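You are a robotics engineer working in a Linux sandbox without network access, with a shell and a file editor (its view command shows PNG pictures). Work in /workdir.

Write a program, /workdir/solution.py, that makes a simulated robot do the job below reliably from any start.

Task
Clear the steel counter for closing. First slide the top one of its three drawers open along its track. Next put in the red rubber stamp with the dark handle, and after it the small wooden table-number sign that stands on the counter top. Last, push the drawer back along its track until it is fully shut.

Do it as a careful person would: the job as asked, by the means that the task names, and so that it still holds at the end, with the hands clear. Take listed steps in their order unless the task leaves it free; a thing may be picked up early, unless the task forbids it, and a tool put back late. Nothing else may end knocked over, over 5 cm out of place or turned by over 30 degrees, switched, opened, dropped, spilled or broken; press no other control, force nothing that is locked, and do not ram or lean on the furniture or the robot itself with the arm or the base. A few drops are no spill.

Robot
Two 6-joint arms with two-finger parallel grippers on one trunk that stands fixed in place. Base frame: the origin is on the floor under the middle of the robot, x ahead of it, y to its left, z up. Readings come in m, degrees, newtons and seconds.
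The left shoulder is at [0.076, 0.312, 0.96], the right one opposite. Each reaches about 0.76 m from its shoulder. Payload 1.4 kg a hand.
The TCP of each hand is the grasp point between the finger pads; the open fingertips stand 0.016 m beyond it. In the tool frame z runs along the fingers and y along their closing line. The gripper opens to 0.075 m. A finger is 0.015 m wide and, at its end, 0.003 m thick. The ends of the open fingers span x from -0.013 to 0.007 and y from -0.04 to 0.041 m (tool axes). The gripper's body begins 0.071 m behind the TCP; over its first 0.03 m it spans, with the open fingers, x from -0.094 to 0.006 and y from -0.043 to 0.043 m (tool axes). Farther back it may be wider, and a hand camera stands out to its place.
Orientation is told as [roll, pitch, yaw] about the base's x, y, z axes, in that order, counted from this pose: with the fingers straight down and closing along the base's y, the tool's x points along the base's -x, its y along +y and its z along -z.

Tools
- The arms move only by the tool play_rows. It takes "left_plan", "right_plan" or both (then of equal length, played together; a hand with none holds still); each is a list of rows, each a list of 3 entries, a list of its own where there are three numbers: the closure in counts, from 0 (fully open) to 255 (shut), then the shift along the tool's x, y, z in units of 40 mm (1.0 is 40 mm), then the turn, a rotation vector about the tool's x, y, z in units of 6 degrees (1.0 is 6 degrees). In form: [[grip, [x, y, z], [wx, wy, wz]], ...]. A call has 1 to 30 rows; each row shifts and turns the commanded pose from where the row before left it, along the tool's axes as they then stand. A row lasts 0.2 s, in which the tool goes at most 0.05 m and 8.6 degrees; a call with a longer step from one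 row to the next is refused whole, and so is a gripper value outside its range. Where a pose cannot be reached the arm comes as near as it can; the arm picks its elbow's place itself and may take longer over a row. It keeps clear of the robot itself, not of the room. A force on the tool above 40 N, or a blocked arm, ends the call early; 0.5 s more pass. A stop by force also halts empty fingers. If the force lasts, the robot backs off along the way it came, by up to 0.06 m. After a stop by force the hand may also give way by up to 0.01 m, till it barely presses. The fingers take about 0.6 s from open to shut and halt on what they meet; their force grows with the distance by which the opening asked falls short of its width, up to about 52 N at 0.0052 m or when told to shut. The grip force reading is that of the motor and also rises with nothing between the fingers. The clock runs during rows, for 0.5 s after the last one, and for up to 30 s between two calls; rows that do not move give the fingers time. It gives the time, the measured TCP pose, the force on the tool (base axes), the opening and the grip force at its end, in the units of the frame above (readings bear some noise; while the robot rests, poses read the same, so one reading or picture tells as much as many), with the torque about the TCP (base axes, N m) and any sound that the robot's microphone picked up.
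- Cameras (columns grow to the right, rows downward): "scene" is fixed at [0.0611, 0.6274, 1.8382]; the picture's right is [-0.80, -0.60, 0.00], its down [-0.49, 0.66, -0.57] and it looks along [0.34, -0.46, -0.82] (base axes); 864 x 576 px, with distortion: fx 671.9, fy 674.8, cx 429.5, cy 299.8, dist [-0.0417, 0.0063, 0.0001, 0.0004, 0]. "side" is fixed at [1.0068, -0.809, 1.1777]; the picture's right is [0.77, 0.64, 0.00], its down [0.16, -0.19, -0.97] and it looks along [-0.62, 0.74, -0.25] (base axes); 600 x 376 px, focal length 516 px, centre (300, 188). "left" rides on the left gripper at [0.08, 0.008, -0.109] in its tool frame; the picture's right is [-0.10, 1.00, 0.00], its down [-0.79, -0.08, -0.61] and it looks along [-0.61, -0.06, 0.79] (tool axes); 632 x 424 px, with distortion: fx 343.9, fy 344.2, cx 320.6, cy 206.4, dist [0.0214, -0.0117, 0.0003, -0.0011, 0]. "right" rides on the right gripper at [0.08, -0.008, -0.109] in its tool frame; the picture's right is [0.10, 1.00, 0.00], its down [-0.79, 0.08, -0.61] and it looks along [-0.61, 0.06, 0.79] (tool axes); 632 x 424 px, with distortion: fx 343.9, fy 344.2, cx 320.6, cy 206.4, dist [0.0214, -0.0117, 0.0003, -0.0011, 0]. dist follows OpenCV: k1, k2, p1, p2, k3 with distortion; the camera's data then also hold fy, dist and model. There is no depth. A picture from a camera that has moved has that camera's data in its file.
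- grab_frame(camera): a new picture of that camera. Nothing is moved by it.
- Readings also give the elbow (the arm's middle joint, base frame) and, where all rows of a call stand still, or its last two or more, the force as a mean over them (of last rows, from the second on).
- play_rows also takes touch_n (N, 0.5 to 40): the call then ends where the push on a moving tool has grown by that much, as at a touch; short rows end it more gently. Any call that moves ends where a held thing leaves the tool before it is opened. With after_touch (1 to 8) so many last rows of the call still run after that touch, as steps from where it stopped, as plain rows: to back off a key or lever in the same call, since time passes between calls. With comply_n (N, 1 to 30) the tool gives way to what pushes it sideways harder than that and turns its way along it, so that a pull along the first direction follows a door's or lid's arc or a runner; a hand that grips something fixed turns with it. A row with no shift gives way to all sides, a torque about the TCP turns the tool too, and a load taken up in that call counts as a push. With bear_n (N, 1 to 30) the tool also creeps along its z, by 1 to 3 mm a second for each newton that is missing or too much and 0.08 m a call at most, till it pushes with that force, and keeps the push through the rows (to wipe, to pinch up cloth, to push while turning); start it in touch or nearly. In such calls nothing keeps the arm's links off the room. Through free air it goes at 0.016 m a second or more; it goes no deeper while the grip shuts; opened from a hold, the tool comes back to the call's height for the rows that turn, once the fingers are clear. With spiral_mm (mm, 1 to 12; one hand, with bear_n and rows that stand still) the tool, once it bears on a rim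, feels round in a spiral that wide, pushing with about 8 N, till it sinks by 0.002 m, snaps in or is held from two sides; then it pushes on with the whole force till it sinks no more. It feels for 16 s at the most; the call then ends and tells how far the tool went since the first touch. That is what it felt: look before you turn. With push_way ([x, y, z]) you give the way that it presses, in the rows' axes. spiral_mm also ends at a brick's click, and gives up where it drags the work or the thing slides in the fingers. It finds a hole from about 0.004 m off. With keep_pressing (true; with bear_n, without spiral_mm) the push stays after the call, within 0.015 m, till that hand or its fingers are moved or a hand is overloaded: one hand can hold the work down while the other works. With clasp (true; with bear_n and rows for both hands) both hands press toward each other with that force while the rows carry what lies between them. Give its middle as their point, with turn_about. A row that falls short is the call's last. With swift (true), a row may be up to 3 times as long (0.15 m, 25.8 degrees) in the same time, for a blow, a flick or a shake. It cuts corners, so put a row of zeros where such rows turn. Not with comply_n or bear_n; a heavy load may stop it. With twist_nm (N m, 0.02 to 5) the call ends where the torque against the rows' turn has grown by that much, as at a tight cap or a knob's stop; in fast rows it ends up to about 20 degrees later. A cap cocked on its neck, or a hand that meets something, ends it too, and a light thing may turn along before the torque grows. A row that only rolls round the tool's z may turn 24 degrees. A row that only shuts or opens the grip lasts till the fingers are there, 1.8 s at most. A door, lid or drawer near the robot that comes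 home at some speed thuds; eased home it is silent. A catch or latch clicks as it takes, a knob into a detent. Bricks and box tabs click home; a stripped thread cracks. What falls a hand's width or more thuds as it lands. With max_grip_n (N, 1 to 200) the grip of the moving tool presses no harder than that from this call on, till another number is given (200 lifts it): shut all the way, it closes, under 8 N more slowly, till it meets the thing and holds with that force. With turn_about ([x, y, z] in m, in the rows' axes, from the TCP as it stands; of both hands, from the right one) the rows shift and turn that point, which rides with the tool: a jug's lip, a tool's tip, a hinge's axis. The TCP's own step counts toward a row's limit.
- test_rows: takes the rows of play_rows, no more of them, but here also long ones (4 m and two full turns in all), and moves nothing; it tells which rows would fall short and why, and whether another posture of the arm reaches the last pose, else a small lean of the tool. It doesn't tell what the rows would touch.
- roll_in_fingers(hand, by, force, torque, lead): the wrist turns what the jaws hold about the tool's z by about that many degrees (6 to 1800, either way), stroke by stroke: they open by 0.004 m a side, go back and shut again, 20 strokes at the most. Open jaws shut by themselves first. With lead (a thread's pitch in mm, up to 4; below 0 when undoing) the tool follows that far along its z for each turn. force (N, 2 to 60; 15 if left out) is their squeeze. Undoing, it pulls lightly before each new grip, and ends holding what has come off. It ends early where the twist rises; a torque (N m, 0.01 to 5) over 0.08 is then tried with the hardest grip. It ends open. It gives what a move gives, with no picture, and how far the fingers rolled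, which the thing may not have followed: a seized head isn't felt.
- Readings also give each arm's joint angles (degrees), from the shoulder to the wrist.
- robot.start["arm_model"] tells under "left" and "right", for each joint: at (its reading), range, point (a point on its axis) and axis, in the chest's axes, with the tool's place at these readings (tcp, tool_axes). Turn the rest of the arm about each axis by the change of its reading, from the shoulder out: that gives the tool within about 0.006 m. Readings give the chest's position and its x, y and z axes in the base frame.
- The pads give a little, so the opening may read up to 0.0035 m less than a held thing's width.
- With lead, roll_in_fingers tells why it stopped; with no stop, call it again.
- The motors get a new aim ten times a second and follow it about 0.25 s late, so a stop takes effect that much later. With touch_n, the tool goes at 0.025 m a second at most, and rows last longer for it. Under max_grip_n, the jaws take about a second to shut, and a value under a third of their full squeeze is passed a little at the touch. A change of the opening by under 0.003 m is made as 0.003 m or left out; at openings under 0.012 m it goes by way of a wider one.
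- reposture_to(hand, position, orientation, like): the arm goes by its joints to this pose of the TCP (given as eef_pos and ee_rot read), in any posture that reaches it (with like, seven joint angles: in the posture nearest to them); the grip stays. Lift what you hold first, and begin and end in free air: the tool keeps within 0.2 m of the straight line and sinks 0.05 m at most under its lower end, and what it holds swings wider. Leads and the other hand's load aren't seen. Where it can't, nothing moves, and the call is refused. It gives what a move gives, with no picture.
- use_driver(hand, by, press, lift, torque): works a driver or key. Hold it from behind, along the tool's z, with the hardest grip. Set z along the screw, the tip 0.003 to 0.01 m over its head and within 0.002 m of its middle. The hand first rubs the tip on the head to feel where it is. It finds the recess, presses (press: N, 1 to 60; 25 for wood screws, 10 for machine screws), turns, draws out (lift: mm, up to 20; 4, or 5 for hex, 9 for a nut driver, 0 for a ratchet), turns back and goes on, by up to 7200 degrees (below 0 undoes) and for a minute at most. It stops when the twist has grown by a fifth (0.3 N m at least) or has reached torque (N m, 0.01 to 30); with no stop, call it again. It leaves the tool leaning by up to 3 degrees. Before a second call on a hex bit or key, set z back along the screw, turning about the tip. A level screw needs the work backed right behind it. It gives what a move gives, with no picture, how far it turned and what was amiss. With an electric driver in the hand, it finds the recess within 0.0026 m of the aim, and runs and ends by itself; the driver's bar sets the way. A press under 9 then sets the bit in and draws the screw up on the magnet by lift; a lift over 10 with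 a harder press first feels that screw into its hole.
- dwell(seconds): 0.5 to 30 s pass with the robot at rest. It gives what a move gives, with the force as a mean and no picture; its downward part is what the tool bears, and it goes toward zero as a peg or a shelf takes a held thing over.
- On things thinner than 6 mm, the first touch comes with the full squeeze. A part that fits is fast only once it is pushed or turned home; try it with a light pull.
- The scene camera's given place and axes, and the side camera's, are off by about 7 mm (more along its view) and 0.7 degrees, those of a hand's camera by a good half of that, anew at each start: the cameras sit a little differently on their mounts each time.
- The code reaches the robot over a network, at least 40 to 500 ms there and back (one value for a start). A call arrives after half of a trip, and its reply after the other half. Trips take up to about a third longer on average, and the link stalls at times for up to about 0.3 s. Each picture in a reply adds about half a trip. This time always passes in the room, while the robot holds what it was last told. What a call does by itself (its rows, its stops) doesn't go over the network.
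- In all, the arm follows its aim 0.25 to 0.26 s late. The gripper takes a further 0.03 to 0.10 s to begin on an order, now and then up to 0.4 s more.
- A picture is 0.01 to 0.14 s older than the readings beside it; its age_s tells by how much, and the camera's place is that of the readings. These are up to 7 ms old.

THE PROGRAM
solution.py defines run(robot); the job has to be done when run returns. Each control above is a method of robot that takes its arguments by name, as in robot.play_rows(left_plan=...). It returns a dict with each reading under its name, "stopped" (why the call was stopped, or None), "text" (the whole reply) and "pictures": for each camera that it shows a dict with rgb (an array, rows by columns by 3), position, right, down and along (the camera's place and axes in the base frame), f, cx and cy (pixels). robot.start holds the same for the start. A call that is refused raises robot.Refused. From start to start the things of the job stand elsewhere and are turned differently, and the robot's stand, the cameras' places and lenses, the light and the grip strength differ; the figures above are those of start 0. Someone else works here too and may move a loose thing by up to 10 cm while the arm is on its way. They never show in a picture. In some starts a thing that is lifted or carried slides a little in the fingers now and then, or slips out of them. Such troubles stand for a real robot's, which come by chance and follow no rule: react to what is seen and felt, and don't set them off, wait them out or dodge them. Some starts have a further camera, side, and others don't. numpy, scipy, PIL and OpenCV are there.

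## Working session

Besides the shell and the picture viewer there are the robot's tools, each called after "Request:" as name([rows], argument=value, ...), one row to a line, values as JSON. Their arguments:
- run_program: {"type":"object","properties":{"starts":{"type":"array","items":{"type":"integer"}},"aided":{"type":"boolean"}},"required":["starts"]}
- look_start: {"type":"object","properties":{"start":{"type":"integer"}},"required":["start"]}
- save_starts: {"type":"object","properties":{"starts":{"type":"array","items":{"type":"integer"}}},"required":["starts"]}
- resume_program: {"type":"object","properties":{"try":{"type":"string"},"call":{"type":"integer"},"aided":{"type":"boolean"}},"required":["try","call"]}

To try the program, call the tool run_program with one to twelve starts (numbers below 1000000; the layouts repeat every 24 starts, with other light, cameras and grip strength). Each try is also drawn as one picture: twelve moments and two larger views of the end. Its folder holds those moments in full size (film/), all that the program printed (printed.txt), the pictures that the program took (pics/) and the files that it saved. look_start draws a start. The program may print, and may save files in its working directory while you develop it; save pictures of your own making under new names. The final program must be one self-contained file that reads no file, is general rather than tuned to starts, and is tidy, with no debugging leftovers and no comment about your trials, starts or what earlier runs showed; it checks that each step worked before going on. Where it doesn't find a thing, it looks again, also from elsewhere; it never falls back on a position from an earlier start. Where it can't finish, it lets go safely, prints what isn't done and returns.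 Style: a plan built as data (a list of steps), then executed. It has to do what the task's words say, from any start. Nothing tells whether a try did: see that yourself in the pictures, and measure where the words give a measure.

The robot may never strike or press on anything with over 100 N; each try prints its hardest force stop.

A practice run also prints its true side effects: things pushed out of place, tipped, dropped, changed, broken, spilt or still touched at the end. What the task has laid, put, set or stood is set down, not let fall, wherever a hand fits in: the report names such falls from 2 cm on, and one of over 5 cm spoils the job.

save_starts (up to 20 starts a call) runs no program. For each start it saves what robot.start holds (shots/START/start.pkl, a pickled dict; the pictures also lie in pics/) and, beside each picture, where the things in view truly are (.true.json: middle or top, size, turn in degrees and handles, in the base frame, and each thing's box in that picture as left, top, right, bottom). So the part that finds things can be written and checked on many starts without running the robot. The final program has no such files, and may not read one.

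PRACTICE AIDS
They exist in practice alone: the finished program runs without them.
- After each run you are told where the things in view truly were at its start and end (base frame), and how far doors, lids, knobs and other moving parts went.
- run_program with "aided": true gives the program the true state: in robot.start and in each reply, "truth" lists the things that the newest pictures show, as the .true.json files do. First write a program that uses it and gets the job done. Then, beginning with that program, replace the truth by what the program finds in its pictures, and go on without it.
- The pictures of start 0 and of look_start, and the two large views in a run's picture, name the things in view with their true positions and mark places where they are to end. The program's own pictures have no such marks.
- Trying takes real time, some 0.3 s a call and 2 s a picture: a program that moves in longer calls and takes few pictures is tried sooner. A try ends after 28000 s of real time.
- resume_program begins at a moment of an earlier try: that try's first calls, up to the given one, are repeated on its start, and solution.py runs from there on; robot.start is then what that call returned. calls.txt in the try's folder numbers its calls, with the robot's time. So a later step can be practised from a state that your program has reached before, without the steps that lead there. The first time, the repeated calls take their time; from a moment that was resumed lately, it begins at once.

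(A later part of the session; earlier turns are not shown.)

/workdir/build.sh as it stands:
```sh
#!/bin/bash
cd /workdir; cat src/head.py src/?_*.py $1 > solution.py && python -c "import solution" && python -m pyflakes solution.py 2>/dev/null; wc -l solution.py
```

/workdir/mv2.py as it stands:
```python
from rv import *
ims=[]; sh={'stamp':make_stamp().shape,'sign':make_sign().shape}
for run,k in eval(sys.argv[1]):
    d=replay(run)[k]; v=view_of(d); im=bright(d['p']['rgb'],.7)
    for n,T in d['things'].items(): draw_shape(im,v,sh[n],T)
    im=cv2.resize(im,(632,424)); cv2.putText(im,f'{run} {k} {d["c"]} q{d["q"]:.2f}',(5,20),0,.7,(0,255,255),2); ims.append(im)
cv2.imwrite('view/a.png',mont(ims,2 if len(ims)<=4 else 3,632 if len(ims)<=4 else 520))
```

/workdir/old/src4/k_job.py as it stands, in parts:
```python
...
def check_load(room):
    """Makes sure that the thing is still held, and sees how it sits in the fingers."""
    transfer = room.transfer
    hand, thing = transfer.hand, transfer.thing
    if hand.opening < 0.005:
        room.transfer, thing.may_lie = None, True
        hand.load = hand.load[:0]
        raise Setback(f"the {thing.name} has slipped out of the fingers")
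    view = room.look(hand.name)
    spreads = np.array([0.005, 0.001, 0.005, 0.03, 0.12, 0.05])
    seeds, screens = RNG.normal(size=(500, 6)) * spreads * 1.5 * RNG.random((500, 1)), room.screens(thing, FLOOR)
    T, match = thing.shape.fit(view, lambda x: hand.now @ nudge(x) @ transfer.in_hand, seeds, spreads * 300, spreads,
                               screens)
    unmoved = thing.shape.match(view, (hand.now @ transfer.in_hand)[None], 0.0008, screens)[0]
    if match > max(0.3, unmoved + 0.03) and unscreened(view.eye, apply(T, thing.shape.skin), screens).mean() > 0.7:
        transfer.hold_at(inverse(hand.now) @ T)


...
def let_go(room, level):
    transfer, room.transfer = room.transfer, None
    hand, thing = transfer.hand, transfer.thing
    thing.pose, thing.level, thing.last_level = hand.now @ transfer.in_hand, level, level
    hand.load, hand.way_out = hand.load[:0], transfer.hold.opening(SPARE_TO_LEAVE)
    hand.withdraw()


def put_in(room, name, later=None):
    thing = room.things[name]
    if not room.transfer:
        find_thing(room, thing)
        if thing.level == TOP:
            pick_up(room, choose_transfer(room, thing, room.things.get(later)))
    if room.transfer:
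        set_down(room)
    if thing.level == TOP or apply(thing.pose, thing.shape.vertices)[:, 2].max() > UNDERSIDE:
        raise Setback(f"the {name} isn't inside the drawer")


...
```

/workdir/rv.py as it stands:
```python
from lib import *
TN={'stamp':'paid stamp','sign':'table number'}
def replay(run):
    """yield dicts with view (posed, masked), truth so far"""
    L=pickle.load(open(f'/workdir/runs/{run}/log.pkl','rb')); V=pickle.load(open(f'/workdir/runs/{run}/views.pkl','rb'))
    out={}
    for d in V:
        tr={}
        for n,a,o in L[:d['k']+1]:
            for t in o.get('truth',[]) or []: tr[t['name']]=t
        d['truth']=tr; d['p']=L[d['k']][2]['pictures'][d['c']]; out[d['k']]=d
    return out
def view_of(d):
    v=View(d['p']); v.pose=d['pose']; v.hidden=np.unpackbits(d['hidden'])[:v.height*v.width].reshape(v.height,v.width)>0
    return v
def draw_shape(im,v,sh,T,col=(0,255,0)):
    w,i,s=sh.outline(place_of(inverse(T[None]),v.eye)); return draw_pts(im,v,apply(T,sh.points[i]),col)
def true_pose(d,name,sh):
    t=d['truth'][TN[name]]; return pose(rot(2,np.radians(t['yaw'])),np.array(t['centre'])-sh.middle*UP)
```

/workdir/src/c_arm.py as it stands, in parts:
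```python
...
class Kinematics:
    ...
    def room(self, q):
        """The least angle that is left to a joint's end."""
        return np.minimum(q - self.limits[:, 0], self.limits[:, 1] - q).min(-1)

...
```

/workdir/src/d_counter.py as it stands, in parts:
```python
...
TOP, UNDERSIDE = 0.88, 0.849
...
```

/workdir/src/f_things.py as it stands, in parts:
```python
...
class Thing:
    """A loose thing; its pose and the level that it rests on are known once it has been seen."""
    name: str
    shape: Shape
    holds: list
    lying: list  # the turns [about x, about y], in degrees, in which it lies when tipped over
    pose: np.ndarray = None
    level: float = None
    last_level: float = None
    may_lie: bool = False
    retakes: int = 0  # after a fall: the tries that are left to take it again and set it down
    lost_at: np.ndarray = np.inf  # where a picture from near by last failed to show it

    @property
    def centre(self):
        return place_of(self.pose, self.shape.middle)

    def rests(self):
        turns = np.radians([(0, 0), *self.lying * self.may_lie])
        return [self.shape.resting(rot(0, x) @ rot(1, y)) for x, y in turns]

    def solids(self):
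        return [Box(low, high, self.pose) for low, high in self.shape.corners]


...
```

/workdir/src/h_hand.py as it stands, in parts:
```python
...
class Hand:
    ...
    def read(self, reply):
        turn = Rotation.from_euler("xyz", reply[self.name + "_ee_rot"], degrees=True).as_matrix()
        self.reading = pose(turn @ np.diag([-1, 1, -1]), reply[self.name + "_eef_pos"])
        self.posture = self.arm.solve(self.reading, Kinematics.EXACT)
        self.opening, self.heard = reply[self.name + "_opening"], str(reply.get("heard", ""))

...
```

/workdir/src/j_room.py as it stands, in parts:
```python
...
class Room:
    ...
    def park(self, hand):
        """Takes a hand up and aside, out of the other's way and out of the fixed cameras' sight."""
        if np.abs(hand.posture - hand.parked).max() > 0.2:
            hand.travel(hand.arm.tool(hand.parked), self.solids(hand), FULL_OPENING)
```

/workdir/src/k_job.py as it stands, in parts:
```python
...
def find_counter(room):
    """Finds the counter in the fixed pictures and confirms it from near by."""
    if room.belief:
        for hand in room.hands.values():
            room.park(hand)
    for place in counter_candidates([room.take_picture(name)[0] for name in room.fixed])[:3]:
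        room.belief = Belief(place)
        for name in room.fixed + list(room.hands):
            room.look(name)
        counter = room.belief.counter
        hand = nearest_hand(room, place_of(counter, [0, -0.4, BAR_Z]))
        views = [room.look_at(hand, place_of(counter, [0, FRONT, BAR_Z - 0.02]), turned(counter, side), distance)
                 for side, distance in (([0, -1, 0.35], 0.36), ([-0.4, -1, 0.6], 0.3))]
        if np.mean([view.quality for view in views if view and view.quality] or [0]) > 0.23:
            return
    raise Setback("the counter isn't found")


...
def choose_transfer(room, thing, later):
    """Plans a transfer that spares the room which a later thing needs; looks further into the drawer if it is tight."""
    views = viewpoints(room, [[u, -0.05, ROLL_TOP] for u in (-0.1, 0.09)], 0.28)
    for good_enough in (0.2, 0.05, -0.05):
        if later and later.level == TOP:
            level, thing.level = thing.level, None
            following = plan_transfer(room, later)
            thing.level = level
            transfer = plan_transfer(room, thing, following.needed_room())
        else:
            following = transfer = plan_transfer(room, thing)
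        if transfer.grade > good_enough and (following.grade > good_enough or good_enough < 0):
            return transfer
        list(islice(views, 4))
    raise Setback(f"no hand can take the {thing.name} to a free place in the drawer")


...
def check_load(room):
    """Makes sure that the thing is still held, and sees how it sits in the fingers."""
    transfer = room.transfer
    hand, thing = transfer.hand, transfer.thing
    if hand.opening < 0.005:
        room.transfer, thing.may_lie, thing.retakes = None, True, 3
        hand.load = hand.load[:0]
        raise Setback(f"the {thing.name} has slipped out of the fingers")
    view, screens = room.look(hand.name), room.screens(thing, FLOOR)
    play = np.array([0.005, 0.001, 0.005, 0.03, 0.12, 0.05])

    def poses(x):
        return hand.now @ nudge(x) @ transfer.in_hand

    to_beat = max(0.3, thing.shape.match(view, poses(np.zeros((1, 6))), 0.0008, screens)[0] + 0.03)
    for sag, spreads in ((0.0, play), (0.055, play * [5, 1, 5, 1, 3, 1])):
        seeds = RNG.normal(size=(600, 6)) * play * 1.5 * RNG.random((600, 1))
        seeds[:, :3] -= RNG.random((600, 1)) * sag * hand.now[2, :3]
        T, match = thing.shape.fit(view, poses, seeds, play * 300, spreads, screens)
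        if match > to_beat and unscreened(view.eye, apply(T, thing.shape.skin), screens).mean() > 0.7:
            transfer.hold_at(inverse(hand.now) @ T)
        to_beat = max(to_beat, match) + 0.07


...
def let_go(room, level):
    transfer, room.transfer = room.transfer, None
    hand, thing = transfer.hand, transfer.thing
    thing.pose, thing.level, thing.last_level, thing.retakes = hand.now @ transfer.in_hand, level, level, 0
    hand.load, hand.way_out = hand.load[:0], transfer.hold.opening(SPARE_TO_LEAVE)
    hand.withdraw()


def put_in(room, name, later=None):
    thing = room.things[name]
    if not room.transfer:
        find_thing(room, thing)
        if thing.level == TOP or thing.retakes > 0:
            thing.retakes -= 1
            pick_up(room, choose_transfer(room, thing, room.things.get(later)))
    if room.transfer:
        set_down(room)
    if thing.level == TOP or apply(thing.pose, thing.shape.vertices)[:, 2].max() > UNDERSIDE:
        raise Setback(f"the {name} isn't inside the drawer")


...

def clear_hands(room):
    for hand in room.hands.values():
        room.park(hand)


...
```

```bash
cd /workdir && export OMP_NUM_THREADS=1; for r in 20 22; do echo == $r; awk '/FAULT/{f=1} f' runs/010_start$r/dbg.txt | grep -v "look \|grip left 0.075\|sees sign" | cut -c1-140 | head -22; done; echo == 21;  awk '/FAULT/{f=1} f' runs/010_start21/dbg.txt | grep -v "look \|grip left 0.075\|reach miss" | cut -c1-140 | grep -v "sees sign m 0.[456].*0.92" | head -75
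```

```text
== 20
[52 131s] FAULT tip
[56 142s] grip left 0 -> 0.0
put the stamp into the drawer: the stamp has slipped out of the fingers
[59 147s]    sees stamp m 0.59 [0.7068 0.3375 0.8927] LYING err [ 6.  3. -2.] yaw 2 tilt 89
[59 147s] plan sign left level 0.713 h0 g 0.79 tilt -26 spot (-118,329) tuck  0
[59 147s] plan stamp left level 0.713 h2 g 0.20 tilt -48 spot (-119,242) tuck 27
[61 164s]    sees stamp m 0.54 [0.7044 0.3351 0.8932] LYING err [ 3.  1. -2.] yaw -0 tilt 89
[61 164s] adjust stamp left level 0.713 h2 g 0.21 tilt -48 spot (-119,242) tuck 27
[63 171s]    sees stamp m 0.42 [0.7087 0.3365 0.8914] LYING err [ 8.  3. -4.] yaw 1 tilt 89
[63 171s] adjust stamp left level 0.713 h2 g 0.21 tilt -48 spot (-119,242) tuck 27
[65 179s] reach miss [-1.2  0.1  0.2]
[66 179s]    sees stamp m 0.54 [0.775  0.3939 0.888 ] LYING err [18.  8. -7.] yaw 3 tilt 89
put the stamp into the drawer: the stamp has moved
[70 190s]    sees stamp m 0.55 [0.7595 0.3919 0.8936] LYING err [ 2.  6. -1.] yaw 1 tilt 89
[70 190s] plan sign left level 0.713 h0 g 0.79 tilt -25 spot (-118,295) tuck  0
[70 190s] plan stamp left level 0.713 h0 g -inf tilt   0 spot (   0,  0) tuck  0
[71 190s]    sees stamp m 0.56 [0.7584 0.3898 0.8947] LYING err [ 1.  4. -0.] yaw 1 tilt 89
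[72 190s]    sees stamp m 0.56 [0.7575 0.3844 0.8955] LYING err [ 0. -2.  1.] yaw -0 tilt 89
[77 218s] plan sign left level 0.713 h0 g 0.79 tilt -25 spot (-119,294) tuck  0
[77 218s] plan stamp left level 0.713 h0 g -inf tilt   0 spot (   0,  0) tuck  0
[85 237s] plan sign left level 0.713 h0 g 0.85 tilt -23 spot (-115,329) tuck  0
[85 237s] plan stamp left level 0.713 h0 g -inf tilt   0 spot (   0,  0) tuck  0
== 22
[47 104s] FAULT tip
[51 114s] grip left 0 -> 0.0
put the stamp into the drawer: the stamp has slipped out of the fingers
[54 121s]    sees stamp m 0.53 [0.4773 0.2494 0.9015] LYING err [ 3. -1.  2.] yaw -0 tilt 104
[54 121s] plan sign left level 0.713 h0 g 0.89 tilt -31 spot ( -68,238) tuck  0
[54 121s] plan stamp left level 0.713 h1 g 0.09 tilt -16 spot (-128,245) tuck 12
[55 121s]    sees stamp m 0.53 [0.4781 0.2523 0.8988] LYING err [ 4.  2. -1.] yaw -1 tilt 104
[56 121s]    sees stamp m 0.57 [0.4758 0.2559 0.9015] LYING err [2. 6. 1.] yaw 0 tilt 104
[62 157s] plan sign left level 0.713 h0 g 0.66 tilt -29 spot (-114,241) tuck  0
[62 157s] plan stamp left level 0.713 h1 g -0.08 tilt -16 spot ( -97,228) tuck 12
[76 226s] plan sign left level 0.713 h0 g 0.23 tilt -29 spot (-137,266) tuck  0
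[76 226s] plan stamp left level 0.713 h1 g -0.22 tilt -18 spot (-144,271) tuck  0
put the stamp into the drawer: no hand can take the stamp to a free place in the drawer
[78 248s]    sees stamp m 0.53 [0.4758 0.2517 0.9004] LYING err [2. 2. 0.] yaw -1 tilt 104
[78 248s] plan sign left level 0.713 h0 g 0.78 tilt -21 spot (-113,247) tuck 14
[78 248s] plan stamp left level 0.713 h1 g 0.03 tilt -17 spot (-125,234) tuck 19
[79 248s]    sees stamp m 0.53 [0.4757 0.2515 0.9006] LYING err [2. 1. 1.] yaw -1 tilt 104
[80 248s]    sees stamp m 0.57 [0.479  0.2649 0.8997] LYING err [ 5. 15. -0.] yaw -6 tilt 104
[86 282s] plan sign left level 0.713 h0 g 0.79 tilt -27 spot (-116,233) tuck  0
[86 282s] plan stamp left level 0.713 h1 g -0.14 tilt -24 spot (-106,252) tuck 18
[102 353s] plan sign left level 0.713 h0 g 0.20 tilt -29 spot (-137,266) tuck  0
[102 353s] plan stamp left level 0.713 h1 g -0.14 tilt -21 spot (-140,274) tuck  0
== 21
[55 132s] FAULT tip
[59 142s] grip left 0 -> 0.0
put the stamp into the drawer: the stamp has slipped out of the fingers
[62 148s]    sees stamp m 0.60 [0.5449 0.404  0.8997] LYING err [-1.  2. -0.] yaw -1 tilt 104
[62 148s] plan sign left level 0.713 h0 g 0.85 tilt -19 spot (-116,326) tuck  1
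[62 148s] plan stamp left level 0.713 h0 g 0.11 tilt -49 spot ( -67,219) tuck  0
[63 148s]    sees stamp m 0.60 [0.5448 0.4038 0.8998] LYING err [-1.  2. -0.] yaw -1 tilt 104
[64 148s]    sees sign m 0.63 [0.4267 0.3509 0.9195] upright err [ 1.  3. -1.] yaw -2 tilt 0
[64 148s]    sees stamp m 0.61 [0.545  0.3988 0.8998] LYING err [-1. -3. -0.] yaw -2 tilt 104
[68 172s] plan sign left level 0.713 h0 g 0.85 tilt -17 spot (-119,328) tuck  0
[68 172s] plan stamp left level 0.713 h0 g 0.15 tilt -49 spot ( -96,216) tuck 10
[70 182s]    sees stamp m 0.36 [0.547  0.4018 0.8986] LYING err [ 1. -0. -1.] yaw 1 tilt 104
[70 182s] adjust stamp left level 0.713 h0 g -0.00 tilt -49 spot ( -94,216) tuck  9
[72 191s] grip left 0.066 -> 0.0656
[73 191s]    sees stamp m 0.49 [0.5566 0.4024 0.8961] LYING err [11.  0. -4.] yaw -20 tilt 104
[73 191s] adjust stamp left level 0.713 h0 g 0.70 tilt -41 spot ( -96,215) tuck  1
[77 200s]    sees stamp m 0.51 [0.562  0.4128 0.8963] LYING err [16. 11. -4.] yaw -22 tilt 104
[77 200s] adjust stamp left level 0.713 h0 g 0.71 tilt -40 spot ( -96,216) tuck  0
[81 211s] grip left 0 -> 0.0204
put the stamp into the drawer: the fingers have missed the stamp
[82 212s] grip left 0.0656 -> 0.0654
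[86 220s]    sees stamp m 0.58 [0.555  0.3958 0.8986] LYING err [ 0.  5. -1.] yaw -1 tilt 104
[86 220s] plan sign left level 0.713 h0 g 0.91 tilt -19 spot (-116,329) tuck  0
[86 220s] plan stamp left level 0.713 h0 g 0.77 tilt -38 spot ( -56,225) tuck  0
[88 234s]    sees stamp m 0.39 [0.554  0.3909 0.9015] LYING err [-1. -0.  2.] yaw 1 tilt 104
[88 234s] adjust stamp left level 0.713 h0 g 0.76 tilt -38 spot ( -55,226) tuck  0
[90 242s] grip left 0.066 -> 0.066
[91 242s]    sees stamp m 0.61 [0.5586 0.3872 0.8954] LYING err [ 4. -4. -5.] yaw -7 tilt 104
[91 242s] adjust stamp left level 0.713 h0 g 0.76 tilt -38 spot ( -55,225) tuck  0
[96 253s]    sees stamp m 0.74 [0.5595 0.3951 0.899 ] LYING err [ 5.  4. -1.] yaw -6 tilt 104
[96 253s] adjust stamp left level 0.713 h0 g 0.77 tilt -38 spot ( -55,225) tuck  0
[99 262s] grip left 0 -> 0.0288
[99 262s]    held stamp open 0.0288 point [-0.3 -0.   3.5] lean 102.0 err [ 2.  6. -1.] yaw -1 tilt 104
[101 264s]    held stamp open 0.0288 point [1.3 0.2 0.5] lean 102.0 err [1. 3. 0.] yaw -0 tilt 104
[101 264s] adjust stamp left level 0.713 h0 g 0.79 tilt -38 spot ( -55,225) tuck  0
[103 271s]    held stamp open 0.0288 point [ 2.6  0.7 -0.4] lean 102.3 err [-3.  1.  5.] yaw 2 tilt 105
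[103 271s] adjust stamp left level 0.713 h0 g 0.78 tilt -38 spot ( -57,228) tuck  0
[106 277s] adjust stamp left level 0.713 h0 g 0.80 tilt -38 spot ( -57,227) tuck  0
[117 290s] let go: lowest 0.7169 lag [ -1.1   2.2 -10.9] force [-3.9, 2.4, 2.3] err [ 0. -1.  4.] yaw 1 tilt 103
[118 291s] grip left 0.05 -> 0.0498
[120 293s]    sees stamp m 0.75 [ 0.5426 -0.0169  0.7355] LYING err [ 3. -3.  3.] yaw -0 tilt 104
[124 305s]    sees stamp m 0.53 [ 0.5408 -0.0112  0.7328] LYING err [ 1.  3. -0.] yaw -1 tilt 104
[124 305s] plan sign left level 0.713 h0 g 0.91 tilt -19 spot (-119,329) tuck  0
[126 313s] adjust sign left level 0.713 h0 g 0.91 tilt -19 spot (-117,328) tuck  0
[128 320s] grip left 0.0485 -> 0.0498
[129 320s] adjust sign left level 0.713 h0 g 0.91 tilt -19 spot (-118,330) tuck  0
[132 324s] adjust sign left level 0.713 h0 g 0.91 tilt -19 spot (-117,329) tuck  0
[137 333s] grip left 0 -> 0.0134
[137 333s]    held sign open 0.0134 point [-4.4  0.  -1.5] lean 0.0 err [-1. -1.  0.] yaw -0 tilt 0
[139 335s]    held sign open 0.0134 point [-4.2 -0.4 -0.2] lean 1.1 err [-0. -1. -1.] yaw 0 tilt 1
[139 335s] adjust sign left level 0.713 h0 g 0.84 tilt -17 spot (-123,331) tuck  0
[140 342s] FAULT drop
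[141 343s]   !! None | thud | []
[143 348s] grip left 0 -> 0.0
put the sign into the drawer: the sign has slipped out of the fingers
[146 355s]    sees sign m 0.58 [0.4591 0.0936 0.7535] upright err [ 2.  5. -1.] yaw -1 tilt 0
[146 355s]    sees stamp m 0.53 [ 0.5412 -0.0112  0.7329] LYING err [ 1.  3. -0.] yaw -1 tilt 104
[146 355s] plan sign left level 0.713 h0 g 0.12 tilt -13 spot (-130,327) tuck  0
[147 355s]    sees sign m 0.58 [0.4588 0.0934 0.7541] upright err [2. 4. 0.] yaw -0 tilt 0
[147 355s]    sees stamp m 0.53 [ 0.5411 -0.0108  0.7325] LYING err [ 1.  3. -0.] yaw -1 tilt 104
[148 355s]    sees sign m 0.61 [0.4568 0.0978 0.7548] upright err [-0.  9.  1.] yaw 1 tilt 0
[148 355s]    sees stamp m 0.47 [ 0.5416 -0.0083  0.7338] LYING err [2. 6. 1.] yaw -4 tilt 104
[150 376s]    sees sign m 0.46 [0.4623 0.0845 0.7512] upright err [ 5. -4. -3.] yaw 1 tilt 0
[150 376s]    sees stamp m 0.61 [ 0.5449 -0.0189  0.7331] LYING err [ 5. -5.  0.] yaw 1 tilt 104
[152 384s]    sees sign m 0.46 [0.4604 0.0902 0.7536] upright err [ 3.  1. -0.] yaw 0 tilt 0
[152 384s]    sees stamp m 0.43 [ 0.5441 -0.0146  0.7319] LYING err [ 4. -1. -1.] yaw -2 tilt 104
[152 384s] plan sign left level 0.713 h0 g 0.26 tilt -13 spot (-130,329) tuck  1
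[154 394s]    sees sign m 0.46 [0.4632 0.0885 0.7509] upright err [ 6. -0. -3.] yaw 0 tilt 0
[154 394s]    sees stamp m 0.55 [ 0.546  -0.0147  0.7324] LYING err [ 6. -1. -1.] yaw 0 tilt 104
[154 394s] adjust sign left level 0.713 h0 g 0.32 tilt -13 spot (-130,329) tuck  1
[156 406s] grip left 0.0485 -> 0.0482
[157 406s]    sees sign m 0.37 [0.4556 0.0874 0.7538] upright err [-1. -2. -0.] yaw 1 tilt 0
[157 406s]    sees stamp m 0.56 [ 0.5399 -0.0159  0.7322] LYING err [-0. -2. -1.] yaw -0 tilt 104
[157 406s] adjust sign left level 0.713 h0 g 0.36 tilt -14 spot (-130,331) tuck  2
[160 416s]    sees stamp m 0.43 [ 0.5427 -0.0155  0.7332] LYING err [ 3. -2.  0.] yaw 1 tilt 104
```

```bash
cd /workdir && export OMP_NUM_THREADS=1; awk '/\[160 /{f=1} f' runs/010_start21/dbg.txt | grep -v "look \|grip left 0.075\|reach miss\|sees stamp" | cut -c1-140 | head -32; python mv2.py "[('010_start21',70),('010_start21',73),('010_start21',77),('010_start21',160),('010_start22',56),('010_start20',66)]"
```

```text
put the sign into the drawer: the sign doesn't show where it was
[161 422s] grip left 0.0482 -> 0.0482
[165 432s]    sees sign m 0.59 [0.4591 0.0934 0.7536] upright err [ 2.  4. -0.] yaw -1 tilt 0
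[165 432s] plan sign left level 0.713 h0 g 0.12 tilt -14 spot (-130,319) tuck  0
[166 432s]    sees sign m 0.58 [0.4593 0.0931 0.7541] upright err [2. 4. 0.] yaw -1 tilt 0
[167 432s]    sees sign m 0.61 [0.4582 0.0979 0.7539] upright err [ 1.  9. -0.] yaw -2 tilt 0
[169 454s]    sees sign m 0.46 [0.4609 0.0843 0.7542] upright err [ 4. -5.  0.] yaw 1 tilt 0
[171 463s]    sees sign m 0.51 [0.455  0.085  0.7546] upright err [-2. -4.  1.] yaw -0 tilt 0
[171 463s] plan sign left level 0.713 h0 g 0.44 tilt -13 spot (-131,339) tuck  0
[173 471s]    sees sign m 0.39 [0.4592 0.0871 0.7577] upright err [ 2. -2.  4.] yaw -2 tilt 0
[173 471s] adjust sign left level 0.713 h0 g 0.37 tilt -13 spot (-131,339) tuck  0
[175 482s] grip left 0.0485 -> 0.0482
[176 482s]    sees sign m 0.33 [0.4557 0.0874 0.7536] upright err [-1. -2. -0.] yaw 1 tilt 0
[176 482s] adjust sign left level 0.713 h0 g 0.37 tilt -13 spot (-132,339) tuck  0
[180 494s] adjust sign left level 0.713 h0 g 0.37 tilt -13 spot (-132,339) tuck  0
[184 507s] grip left 0 -> 0.0134
[184 507s]    held sign open 0.0134 point [-3.4 -0.  -0.9] lean 0.0 err [-1. -1. -1.] yaw 0 tilt 0
[186 512s]    held sign open 0.0134 point [-4.5  0.9 -0.2] lean 0.4 err [ 1. -0. -3.] yaw -1 tilt 1
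[186 512s] adjust sign left level 0.713 h0 g 0.39 tilt -13 spot (-135,343) tuck  0
[188 515s] adjust sign left level 0.713 h0 g 0.40 tilt -13 spot (-135,343) tuck  0
[191 521s]    held sign open 0.0134 point [-5.3  0.5 -2.3] lean 1.8 err [5. 0. 1.] yaw -1 tilt 1
[191 521s] adjust sign left level 0.713 h0 g 0.70 tilt -10 spot (-134,329) tuck  0
[202 535s] let go: lowest 0.7142 lag [ -1.7   1.6 -13.2] force [2.2, -1.5, 4.3] err [ 6. -1.  1.] yaw -1 tilt 2
[203 536s] grip left 0.0325 -> 0.0324
[205 538s]    sees sign m 0.41 [0.4813 0.0643 0.7555] upright err [ 8. -3.  2.] yaw 1 tilt 0
[205 538s] bar grip left -1.07
[205 538s] bar grip right 1.00
[210 560s] grip right 0.042 -> 0.0426
[215 566s] grip right 0 -> 0.0107
[217 574s] slide to 0.0300: slid 0.0357 lag [ 0.9  6.9 -4.7] force [-7.2 -7.4  4.1] 0.0397
[218 577s]   !! None | click | []
[218 577s] slide to 0.0000: slid 0.0000 lag [ 0.5  2.7 -1.3] force [-12.4  -8.1   4.5] -0.0
```

View /workdir/view/a.png

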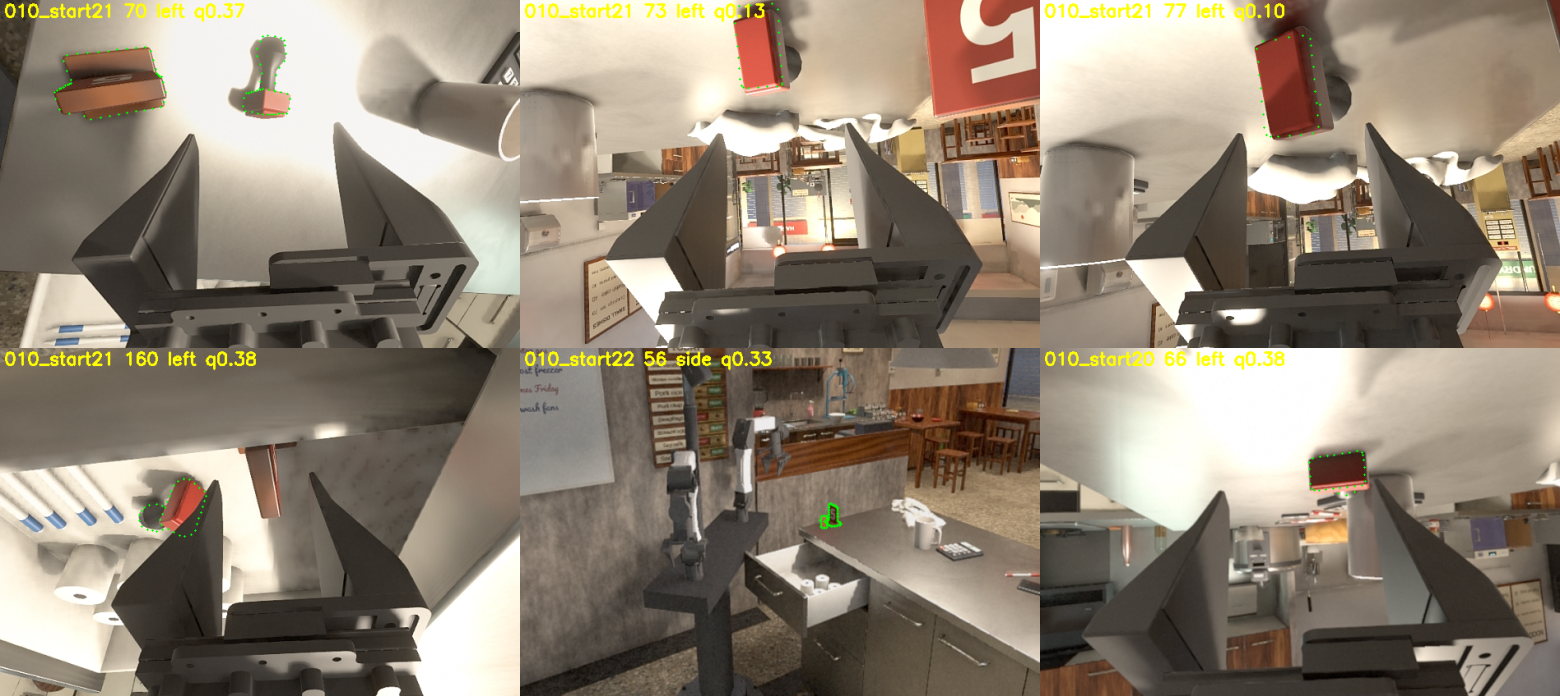

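```bash
cd /workdir && export OMP_NUM_THREADS=1; grep "look" runs/010_start22/dbg.txt | sed -n 8,32p | cut -c1-90; python t18.py "[('010_start22',54),('010_start22',62),('010_start22',76),('010_start22',102)]"
```

```text
[25 42s] look right q 0.34 n 3.4 slid 0.3109 bar err [ 3.1 -0.9  0. ] slid err 0.9
[28 48s] look right q 0.31 n 1.4 slid 0.3099 bar err [ 4.1 -0.4  0. ] slid err -0.1
[30 51s] look right q 0.33 n 1.3 slid 0.3098 bar err [ 4.2 -0.3  0. ] slid err -0.2
[33 64s] look left q 0.37 n 5.4 slid 0.3101 bar err [4.2 0.1 0. ] slid err 0.1
[35 70s] look scene q 0.32 n 10.3 slid 0.3096 bar err [4.6 0.  0. ] slid err -0.4
[37 81s] look left q 0.34 n 2.4 slid 0.3097 bar err [4.4 0.4 0. ] slid err -0.3
[40 88s] look left q 0.41 n 1.6 slid 0.3097 bar err [4.7 0.7 0. ] slid err -0.3
[43 94s] look left q 0.35 n 1.4 slid 0.3097 bar err [4.4 0.7 0. ] slid err -0.3
[54 121s] look scene q 0.32 n 10.4 slid 0.3096 bar err [4.5 0.7 0. ] slid err -0.4
[55 121s] look scene q 0.32 n 10.6 slid 0.3096 bar err [4.5 0.7 0. ] slid err -0.4
[56 121s] look side q 0.33 n 10.7 slid 0.3096 bar err [4.6 0.6 0. ] slid err -0.4
[59 144s] look left q 0.29 n 1.7 slid 0.3097 bar err [4.3 0.5 0. ] slid err -0.3
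[62 157s] look right q 0.35 n 1.6 slid 0.3097 bar err [3.5 1.2 0. ] slid err -0.3
[65 179s] look left q 0.36 n 1.0 slid 0.3097 bar err [3.6 1.2 0. ] slid err -0.3
[69 196s] look right q 0.38 n 1.2 slid 0.3097 bar err [3.8 1.4 0. ] slid err -0.3
[72 211s] look left q 0.36 n 2.5 slid 0.3097 bar err [3.7 1.3 0. ] slid err -0.3
[76 226s] look right q 0.34 n 1.5 slid 0.3097 bar err [3.2 1.8 0. ] slid err -0.3
[78 248s] look scene q 0.32 n 10.5 slid 0.3097 bar err [3.2 1.9 0. ] slid err -0.3
[79 248s] look scene q 0.32 n 10.4 slid 0.3096 bar err [3.2 1.9 0. ] slid err -0.4
[80 248s] look side q 0.33 n 10.6 slid 0.3097 bar err [3.3 1.8 0. ] slid err -0.3
[83 270s] look left q 0.29 n 1.9 slid 0.3097 bar err [3.3 1.8 0. ] slid err -0.3
[86 282s] look right q 0.38 n 1.6 slid 0.3097 bar err [3.  1.9 0. ] slid err -0.3
[90 304s] look left q 0.34 n 2.9 slid 0.3097 bar err [3.1 1.9 0. ] slid err -0.3
[94 319s] look right q 0.38 n 0.7 slid 0.3096 bar err [3.2 1.9 0. ] slid err -0.4
[98 338s] look left q 0.39 n 2.4 slid 0.3096 bar err [3.3 1.9 0. ] slid err -0.4
```

View /workdir/view/a.png

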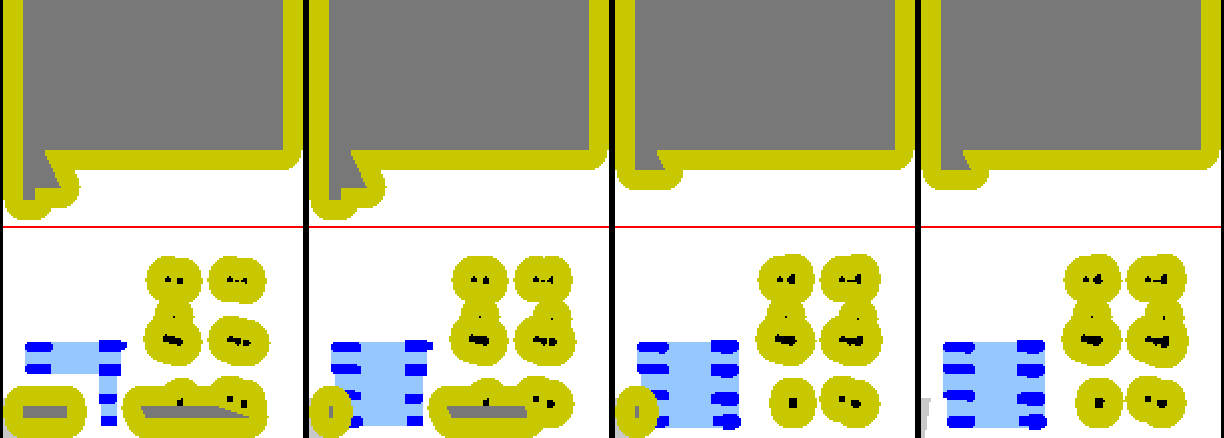

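```bash
cd /workdir && python - <<'E'
p='src/f_things.py'; s=open(p).read()
s=s.replace('''    retakes: int = 0  # after a fall: the tries that are left to take it again and set it down
''','')
open(p,'w').write(s)
p='src/k_job.py'; s=open(p).read()
s=s.replace("room.transfer, thing.may_lie, thing.retakes = None, True, 3","room.transfer, thing.may_lie = None, True")
s=s.replace("thing.pose, thing.level, thing.last_level, thing.retakes = hand.now @ transfer.in_hand, level, level, 0","thing.pose, thing.level, thing.last_level = hand.now @ transfer.in_hand, level, level")
s=s.replace('''        if thing.level == TOP or thing.retakes > 0:
            thing.retakes -= 1
''','''        if thing.level == TOP:
''')
s=s.replace('''    for good_enough in (0.2, 0.05, -0.05):
''','''    for good_enough in (0.2, 0.05, -0.05):
        clear_hands(room)
''')
s=s.replace('''    for hand in room.hands.values():
        room.park(hand)
    for name in room.fixed:
        yield''','''    clear_hands(room)
    for name in room.fixed:
        yield''')
s=s.replace('''    if room.belief:
        for hand in room.hands.values():
            room.park(hand)
''','''    if room.belief:
        clear_hands(room)
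''')
open(p,'w').write(s)
E
./build.sh dbg.py
```

```text
1919 solution.py
```

Request:
run_program(starts=[23,44,45,46,62,64,59,60,57,49], aided=true)

```text
start 23: the program ran to its end; ended at 260 s after 121 calls; force stops 0; side effects: none; picture: runs/011_start23/film.png
truly, at the start (base frame, m): top counter drawer middle [0.551, 0.343, 0.744], slid to 0.0 (shut 0.0, open 0.46); paid stamp middle [0.47, 0.307, 0.916], turned -166.0 degrees; table number middle [0.399, 0.19, 0.921], turned 77.0 degrees; dish cloth middle [0.422, 0.697, 0.897], its own corners [[0.524, 0.687, 0.891], [0.406, 0.666, 0.881], [0.311, 0.737, 0.881], [0.523, 0.757, 0.881]], 34% lying open; dish cloth middle [0.6, 0.611, 0.898], its own corners [[0.645, 0.714, 0.881], [0.601, 0.642, 0.881], [0.609, 0.571, 0.881], [0.69, 0.599, 0.881]], 27% lying open; middle counter drawer middle [0.551, 0.337, 0.544], slid to 0.0 (shut 0.0, open 0.46)
truly, at the end (base frame, m): top counter drawer middle [0.551, 0.343, 0.744], slid to 0.0 (shut 0.0, open 0.46); paid stamp middle [0.43, 0.353, 0.749], turned 143.0 degrees; table number middle [0.508, 0.417, 0.754], turned 67.0 degrees; dish cloth middle [0.422, 0.697, 0.897], its own corners [[0.524, 0.687, 0.891], [0.406, 0.666, 0.881], [0.311, 0.737, 0.881], [0.523, 0.757, 0.881]], 34% lying open
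truly, parts that move: top counter drawer slides from 0 (shut) to 460 (open) mm: 0 at the start, 0 to 393.2 on the way, 0 at the end; middle counter drawer slides from 0 (shut) to 460 (open) mm: 0 at the start, 0 to 0 on the way, 0 at the end; calculator clear key slides from 0 (shut) to 2 (open) mm: -0 at the start, -0 to -0 on the way, -0 at the end; calculator zero key slides from 0 (shut) to 2 (open) mm: -0 at the start, -0 to -0 on the way, -0 at the end; calculator two key slides from 0 (shut) to 2 (open) mm: -0 at the start, -0 to -0 on the way, -0 at the end; calculator seven key slides from 0 (shut) to 2 (open) mm: -0 at the start, -0 to -0 on the way, -0 at the end; calculator divide key slides from 0 (shut) to 2 (open) mm: -0 at the start, -0 to -0 on the way, -0 at the end; calculator five key slides from 0 (shut) to 2 (open) mm: -0 at the start, -0 to -0 on the way, -0 at the end
The stamp and the sign are in the top drawer, and it is shut.

start 44: the program ran to its end; ended at 378 s after 137 calls; force stops 0; side effects: none; picture: runs/011_start44/film.png
truly, at the start (base frame, m): top counter drawer middle [0.601, 0.393, 0.744], slid to 0.0 (shut 0.0, open 0.46); paid stamp middle [0.563, 0.333, 0.916], turned 44.0 degrees; table number middle [0.443, 0.33, 0.921], turned 143.0 degrees; dish cloth middle [0.472, 0.747, 0.897], its own corners [[0.574, 0.737, 0.891], [0.456, 0.716, 0.881], [0.361, 0.787, 0.881], [0.573, 0.807, 0.881]], 34% lying open; dish cloth middle [0.65, 0.661, 0.898], its own corners [[0.695, 0.764, 0.881], [0.651, 0.692, 0.881], [0.659, 0.621, 0.881], [0.74, 0.649, 0.881]], 27% lying open
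truly, at the end (base frame, m): top counter drawer middle [0.601, 0.393, 0.744], slid to 0.0 (shut 0.0, open 0.46); paid stamp middle [0.486, 0.439, 0.749], turned 32.0 degrees; table number middle [0.527, 0.356, 0.754], turned 121.0 degrees; dish cloth middle [0.472, 0.747, 0.897], its own corners [[0.574, 0.737, 0.891], [0.456, 0.716, 0.881], [0.361, 0.787, 0.881], [0.573, 0.807, 0.881]], 34% lying open
truly, parts that move: top counter drawer slides from 0 (shut) to 460 (open) mm: 0 at the start, 0 to 392.7 on the way, 0 at the end; middle counter drawer slides from 0 (shut) to 460 (open) mm: 0 at the start, 0 to 0 on the way, 0 at the end; calculator clear key slides from 0 (shut) to 2 (open) mm: -0 at the start, -0 to -0 on the way, -0 at the end; calculator one key slides from 0 (shut) to 2 (open) mm: -0 at the start, -0 to -0 on the way, -0 at the end; calculator zero key slides from 0 (shut) to 2 (open) mm: -0 at the start, -0 to -0 on the way, -0 at the end; calculator four key slides from 0 (shut) to 2 (open) mm: -0 at the start, -0 to -0 on the way, -0 at the end; calculator two key slides from 0 (shut) to 2 (open) mm: -0 at the start, -0 to -0 on the way, -0 at the end; calculator divide key slides from 0 (shut) to 2 (open) mm: -0 at the start, -0 to -0 on the way, -0 at the end
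The stamp and the sign are in the top drawer, and it is shut.

start 45: the program ran to its end; ended at 193 s after 85 calls; force stops 0; side effects: none; picture: runs/011_start45/film.png
truly, at the start (base frame, m): top counter drawer middle [0.601, 0.393, 0.744], slid to 0.0 (shut 0.0, open 0.46); paid stamp middle [0.584, 0.286, 0.916], turned 133.0 degrees; table number middle [0.426, 0.348, 0.921], turned -150.0 degrees; dish cloth middle [0.472, 0.747, 0.897], its own corners [[0.574, 0.737, 0.891], [0.456, 0.716, 0.881], [0.361, 0.787, 0.881], [0.573, 0.807, 0.881]], 34% lying open; dish cloth middle [0.65, 0.661, 0.898], its own corners [[0.695, 0.764, 0.881], [0.651, 0.692, 0.881], [0.659, 0.621, 0.881], [0.74, 0.649, 0.881]], 27% lying open
truly, at the end (base frame, m): top counter drawer middle [0.601, 0.002, 0.744], slid to 0.3907 (shut 0.0, open 0.46); paid stamp middle [0.559, 0.264, 0.895], turned 131.0 degrees; inside of the top counter drawer top [0.601, 0.08, 0.713], turned -180.0 degrees; table number middle [0.426, 0.348, 0.921], turned -150.0 degrees; dish cloth middle [0.472, 0.747, 0.897], its own corners [[0.574, 0.737, 0.891], [0.456, 0.716, 0.881], [0.361, 0.787, 0.881], [0.573, 0.807, 0.881]], 34% lying open
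truly, parts that move: top counter drawer slides from 0 (shut) to 460 (open) mm: 0 at the start, 0 to 390.7 on the way, 390.7 at the end; middle counter drawer slides from 0 (shut) to 460 (open) mm: 0 at the start, 0 to 0 on the way, 0 at the end; calculator clear key slides from 0 (shut) to 2 (open) mm: -0 at the start, -0 to -0 on the way, -0 at the end; calculator zero key slides from 0 (shut) to 2 (open) mm: -0 at the start, -0 to -0 on the way, -0 at the end; calculator one key slides from 0 (shut) to 2 (open) mm: -0 at the start, -0 to -0 on the way, -0 at the end; calculator two key slides from 0 (shut) to 2 (open) mm: -0 at the start, -0 to -0 on the way, -0 at the end; calculator divide key slides from 0 (shut) to 2 (open) mm: -0 at the start, -0 to -0 on the way, -0 at the end; calculator four key slides from 0 (shut) to 2 (open) mm: -0 at the start, -0 to -0 on the way, -0 at the end
put the stamp into the drawer: the stamp can't go on: there is no room for it
put the stamp into the drawer: the stamp can't go on: there is no room for it
put the stamp into the drawer: the stamp can't go on: there is no room for it
put the stamp into the drawer: the stamp can't go on: there is no room for it
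put the stamp into the drawer: the stamp can't go on: there is no room for it
put the stamp into the drawer: the stamp can't go on: there is no room for it
put the stamp into the drawer: the stamp can't go on: there is no room for it
Not done: put the stamp into the drawer; put the sign into the drawer; push the drawer shut; draw the hands clear.

start 46: the program ran to its end; ended at 262 s after 117 calls; force stops 0; side effects: none; picture: runs/011_start46/film.png
truly, at the start (base frame, m): top counter drawer middle [0.703, 0.206, 0.744], slid to 0.0 (shut 0.0, open 0.46); paid stamp middle [0.472, 0.158, 0.916], turned -84.0 degrees; table number middle [0.513, 0.283, 0.921], turned -46.0 degrees
truly, at the end (base frame, m): top counter drawer middle [0.703, 0.206, 0.744], slid to 0.0 (shut 0.0, open 0.46); paid stamp middle [0.608, 0.294, 0.749], turned -117.0 degrees; table number middle [0.658, 0.232, 0.754], turned 21.0 degrees
truly, parts that move: top counter drawer slides from 0 (shut) to 460 (open) mm: 0 at the start, 0 to 308.4 on the way, 0 at the end; middle counter drawer slides from 0 (shut) to 460 (open) mm: 0 at the start, 0 to 0 on the way, 0 at the end; calculator clear key slides from 0 (shut) to 2 (open) mm: -0 at the start, -0 to -0 on the way, -0 at the end
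The stamp and the sign are in the top drawer, and it is shut.

start 62: the program ran to its end; ended at 271 s after 121 calls; force stops 0; side effects: none; picture: runs/011_start62/film.png
truly, at the start (base frame, m): top counter drawer middle [0.703, 0.065, 0.744], slid to 0.0 (shut 0.0, open 0.46); paid stamp middle [0.455, 0.052, 0.916], turned 65.0 degrees; table number middle [0.488, 0.146, 0.921], turned 141.0 degrees
truly, at the end (base frame, m): top counter drawer middle [0.703, 0.065, 0.744], slid to -0.0 (shut 0.0, open 0.46); paid stamp middle [0.63, 0.075, 0.749], turned 138.0 degrees; table number middle [0.594, 0.135, 0.754], turned 134.0 degrees
truly, parts that move: top counter drawer slides from 0 (shut) to 460 (open) mm: 0 at the start, 0 to 295.1 on the way, -0 at the end; middle counter drawer slides from 0 (shut) to 460 (open) mm: 0 at the start, 0 to 0 on the way, 0 at the end; calculator clear key slides from 0 (shut) to 2 (open) mm: -0 at the start, -0 to -0 on the way, -0 at the end; soy milk slide slides from 0 (shut) to 100 (open) mm: 100 at the start, 100 to 100 on the way, 100 at the end; snow ice slide slides from 0 (shut) to 100 (open) mm: 0 at the start, 0 to 0 on the way, 0 at the end
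The stamp and the sign are in the top drawer, and it is shut.

start 64: the program ran to its end; ended at 593 s after 183 calls; force stops 0; side effects: none; picture: runs/011_start64/film.png
truly, at the start (base frame, m): top counter drawer middle [0.632, -0.077, 0.744], slid to 0.0 (shut 0.0, open 0.46); paid stamp middle [0.518, -0.008, 0.916], turned -42.0 degrees; table number middle [0.445, -0.048, 0.921], turned 151.0 degrees; dish cloth middle [0.792, 0.265, 0.897], its own corners [[0.856, 0.186, 0.891], [0.759, 0.255, 0.881], [0.741, 0.372, 0.881], [0.905, 0.236, 0.881]], 34% lying open
truly, at the end (base frame, m): top counter drawer middle [0.632, -0.077, 0.744], slid to 0.0 (shut 0.0, open 0.46); paid stamp middle [0.655, -0.29, 0.749], turned -140.0 degrees; table number middle [0.484, -0.08, 0.764], turned 138.0 degrees
truly, parts that move: top counter drawer slides from 0 (shut) to 460 (open) mm: 0 at the start, 0 to 197.2 on the way, 0 at the end; middle counter drawer slides from 0 (shut) to 460 (open) mm: 0 at the start, 0 to 0 on the way, 0 at the end; calculator clear key slides from 0 (shut) to 2 (open) mm: -0 at the start, -0 to -0 on the way, -0 at the end; left takeaway cupboard door turns from 0 (shut) to 100 (open) degrees: 0 at the start, 0 to 0 on the way, 0 at the end
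put the sign into the drawer: the sign doesn't show where it was
put the sign into the drawer: the sign has slipped out of the fingers
The stamp and the sign are in the top drawer, and it is shut.

start 59: the program ran to its end; ended at 312 s after 129 calls; force stops 0; side effects: none; picture: runs/011_start59/film.png
truly, at the start (base frame, m): top counter drawer middle [0.601, 0.493, 0.744], slid to 0.0 (shut 0.0, open 0.46); paid stamp middle [0.599, 0.323, 0.916], turned -29.0 degrees; table number middle [0.4, 0.405, 0.921], turned 140.0 degrees; dish cloth middle [0.472, 0.847, 0.897], its own corners [[0.574, 0.837, 0.891], [0.456, 0.816, 0.881], [0.361, 0.887, 0.881], [0.573, 0.907, 0.881]], 34% lying open
truly, at the end (base frame, m): top counter drawer middle [0.601, 0.493, 0.744], slid to 0.0 (shut 0.0, open 0.46); paid stamp middle [0.598, 0.562, 0.749], turned -47.0 degrees; table number middle [0.493, 0.538, 0.754], turned 173.0 degrees
truly, parts that move: top counter drawer slides from 0 (shut) to 460 (open) mm: 0 at the start, 0 to 389.2 on the way, 0 at the end; middle counter drawer slides from 0 (shut) to 460 (open) mm: 0 at the start, 0 to 0 on the way, 0 at the end; calculator clear key slides from 0 (shut) to 2 (open) mm: -0 at the start, -0 to -0 on the way, -0 at the end; calculator zero key slides from 0 (shut) to 2 (open) mm: -0 at the start, -0 to -0 on the way, -0 at the end; calculator one key slides from 0 (shut) to 2 (open) mm: -0 at the start, -0 to -0 on the way, -0 at the end; calculator divide key slides from 0 (shut) to 2 (open) mm: -0 at the start, -0 to -0 on the way, -0 at the end; calculator two key slides from 0 (shut) to 2 (open) mm: -0 at the start, -0 to -0 on the way, -0 at the end
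The stamp and the sign are in the top drawer, and it is shut.

start 60: the program ran to its end; ended at 274 s after 120 calls; force stops 0; side effects: none; picture: runs/011_start60/film.png
truly, at the start (base frame, m): top counter drawer middle [0.551, 0.443, 0.744], slid to 0.0 (shut 0.0, open 0.46); paid stamp middle [0.542, 0.248, 0.916], turned -138.0 degrees; table number middle [0.369, 0.446, 0.921], turned -70.0 degrees; dish cloth middle [0.422, 0.797, 0.897], its own corners [[0.524, 0.787, 0.891], [0.406, 0.766, 0.881], [0.311, 0.837, 0.881], [0.523, 0.857, 0.881]], 34% lying open
truly, at the end (base frame, m): top counter drawer middle [0.551, 0.443, 0.744], slid to 0.0 (shut 0.0, open 0.46); paid stamp middle [0.543, 0.515, 0.749], turned -128.0 degrees; table number middle [0.431, 0.503, 0.754], turned -103.0 degrees; dish cloth middle [0.422, 0.797, 0.897], its own corners [[0.524, 0.787, 0.891], [0.406, 0.766, 0.881], [0.311, 0.837, 0.881], [0.523, 0.857, 0.881]], 34% lying open
truly, parts that move: top counter drawer slides from 0 (shut) to 460 (open) mm: 0 at the start, 0 to 390.8 on the way, 0 at the end; middle counter drawer slides from 0 (shut) to 460 (open) mm: 0 at the start, 0 to 0 on the way, 0 at the end; calculator zero key slides from 0 (shut) to 2 (open) mm: -0 at the start, -0 to -0 on the way, -0 at the end; calculator divide key slides from 0 (shut) to 2 (open) mm: -0 at the start, -0 to -0 on the way, -0 at the end
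The stamp and the sign are in the top drawer, and it is shut.

start 57: the program ran to its end; ended at 271 s after 118 calls; force stops 0; side effects: none; picture: runs/011_start57/film.png
truly, at the start (base frame, m): top counter drawer middle [0.551, 0.343, 0.744], slid to 0.0 (shut 0.0, open 0.46); paid stamp middle [0.493, 0.16, 0.916], turned 125.0 degrees; table number middle [0.405, 0.138, 0.921], turned -140.0 degrees; dish cloth middle [0.422, 0.697, 0.897], its own corners [[0.524, 0.687, 0.891], [0.406, 0.666, 0.881], [0.311, 0.737, 0.881], [0.523, 0.757, 0.881]], 34% lying open; dish cloth middle [0.6, 0.611, 0.898], its own corners [[0.645, 0.714, 0.881], [0.601, 0.642, 0.881], [0.609, 0.571, 0.881], [0.69, 0.599, 0.881]], 27% lying open; middle counter drawer middle [0.551, 0.337, 0.544], slid to 0.0 (shut 0.0, open 0.46)
truly, at the end (base frame, m): top counter drawer middle [0.551, 0.343, 0.744], slid to 0.0 (shut 0.0, open 0.46); paid stamp middle [0.429, 0.416, 0.749], turned 131.0 degrees; table number middle [0.489, 0.344, 0.754], turned -110.0 degrees; dish cloth middle [0.422, 0.697, 0.897], its own corners [[0.524, 0.687, 0.891], [0.406, 0.666, 0.881], [0.311, 0.737, 0.881], [0.523, 0.757, 0.881]], 34% lying open
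truly, parts that move: top counter drawer slides from 0 (shut) to 460 (open) mm: 0 at the start, 0 to 391.4 on the way, 0 at the end; middle counter drawer slides from 0 (shut) to 460 (open) mm: 0 at the start, 0 to 0 on the way, 0 at the end
The stamp and the sign are in the top drawer, and it is shut.

start 49: the program ran to its end; ended at 311 s after 125 calls; force stops 0; side effects: none; picture: runs/011_start49/film.png
truly, at the start (base frame, m): top counter drawer middle [0.551, 0.343, 0.744], slid to 0.0 (shut 0.0, open 0.46); paid stamp middle [0.455, 0.244, 0.916], turned -100.0 degrees; table number middle [0.555, 0.216, 0.921], turned 160.0 degrees; dish cloth middle [0.422, 0.697, 0.897], its own corners [[0.524, 0.687, 0.891], [0.406, 0.666, 0.881], [0.311, 0.737, 0.881], [0.523, 0.757, 0.881]], 34% lying open; dish cloth middle [0.6, 0.611, 0.898], its own corners [[0.645, 0.714, 0.881], [0.601, 0.642, 0.881], [0.609, 0.571, 0.881], [0.69, 0.599, 0.881]], 27% lying open
truly, at the end (base frame, m): top counter drawer middle [0.551, 0.343, 0.744], slid to -0.0 (shut 0.0, open 0.46); paid stamp middle [0.58, 0.436, 0.749], turned -70.0 degrees; table number middle [0.441, 0.409, 0.754], turned 180.0 degrees; dish cloth middle [0.422, 0.697, 0.897], its own corners [[0.524, 0.687, 0.891], [0.406, 0.666, 0.881], [0.311, 0.737, 0.881], [0.523, 0.757, 0.881]], 34% lying open
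truly, parts that move: top counter drawer slides from 0 (shut) to 460 (open) mm: 0 at the start, 0 to 391.9 on the way, -0 at the end; middle counter drawer slides from 0 (shut) to 460 (open) mm: 0 at the start, 0 to 0 on the way, 0 at the end; calculator clear key slides from 0 (shut) to 2 (open) mm: -0 at the start, -0 to -0 on the way, -0 at the end
The stamp and the sign are in the top drawer, and it is shut.
```

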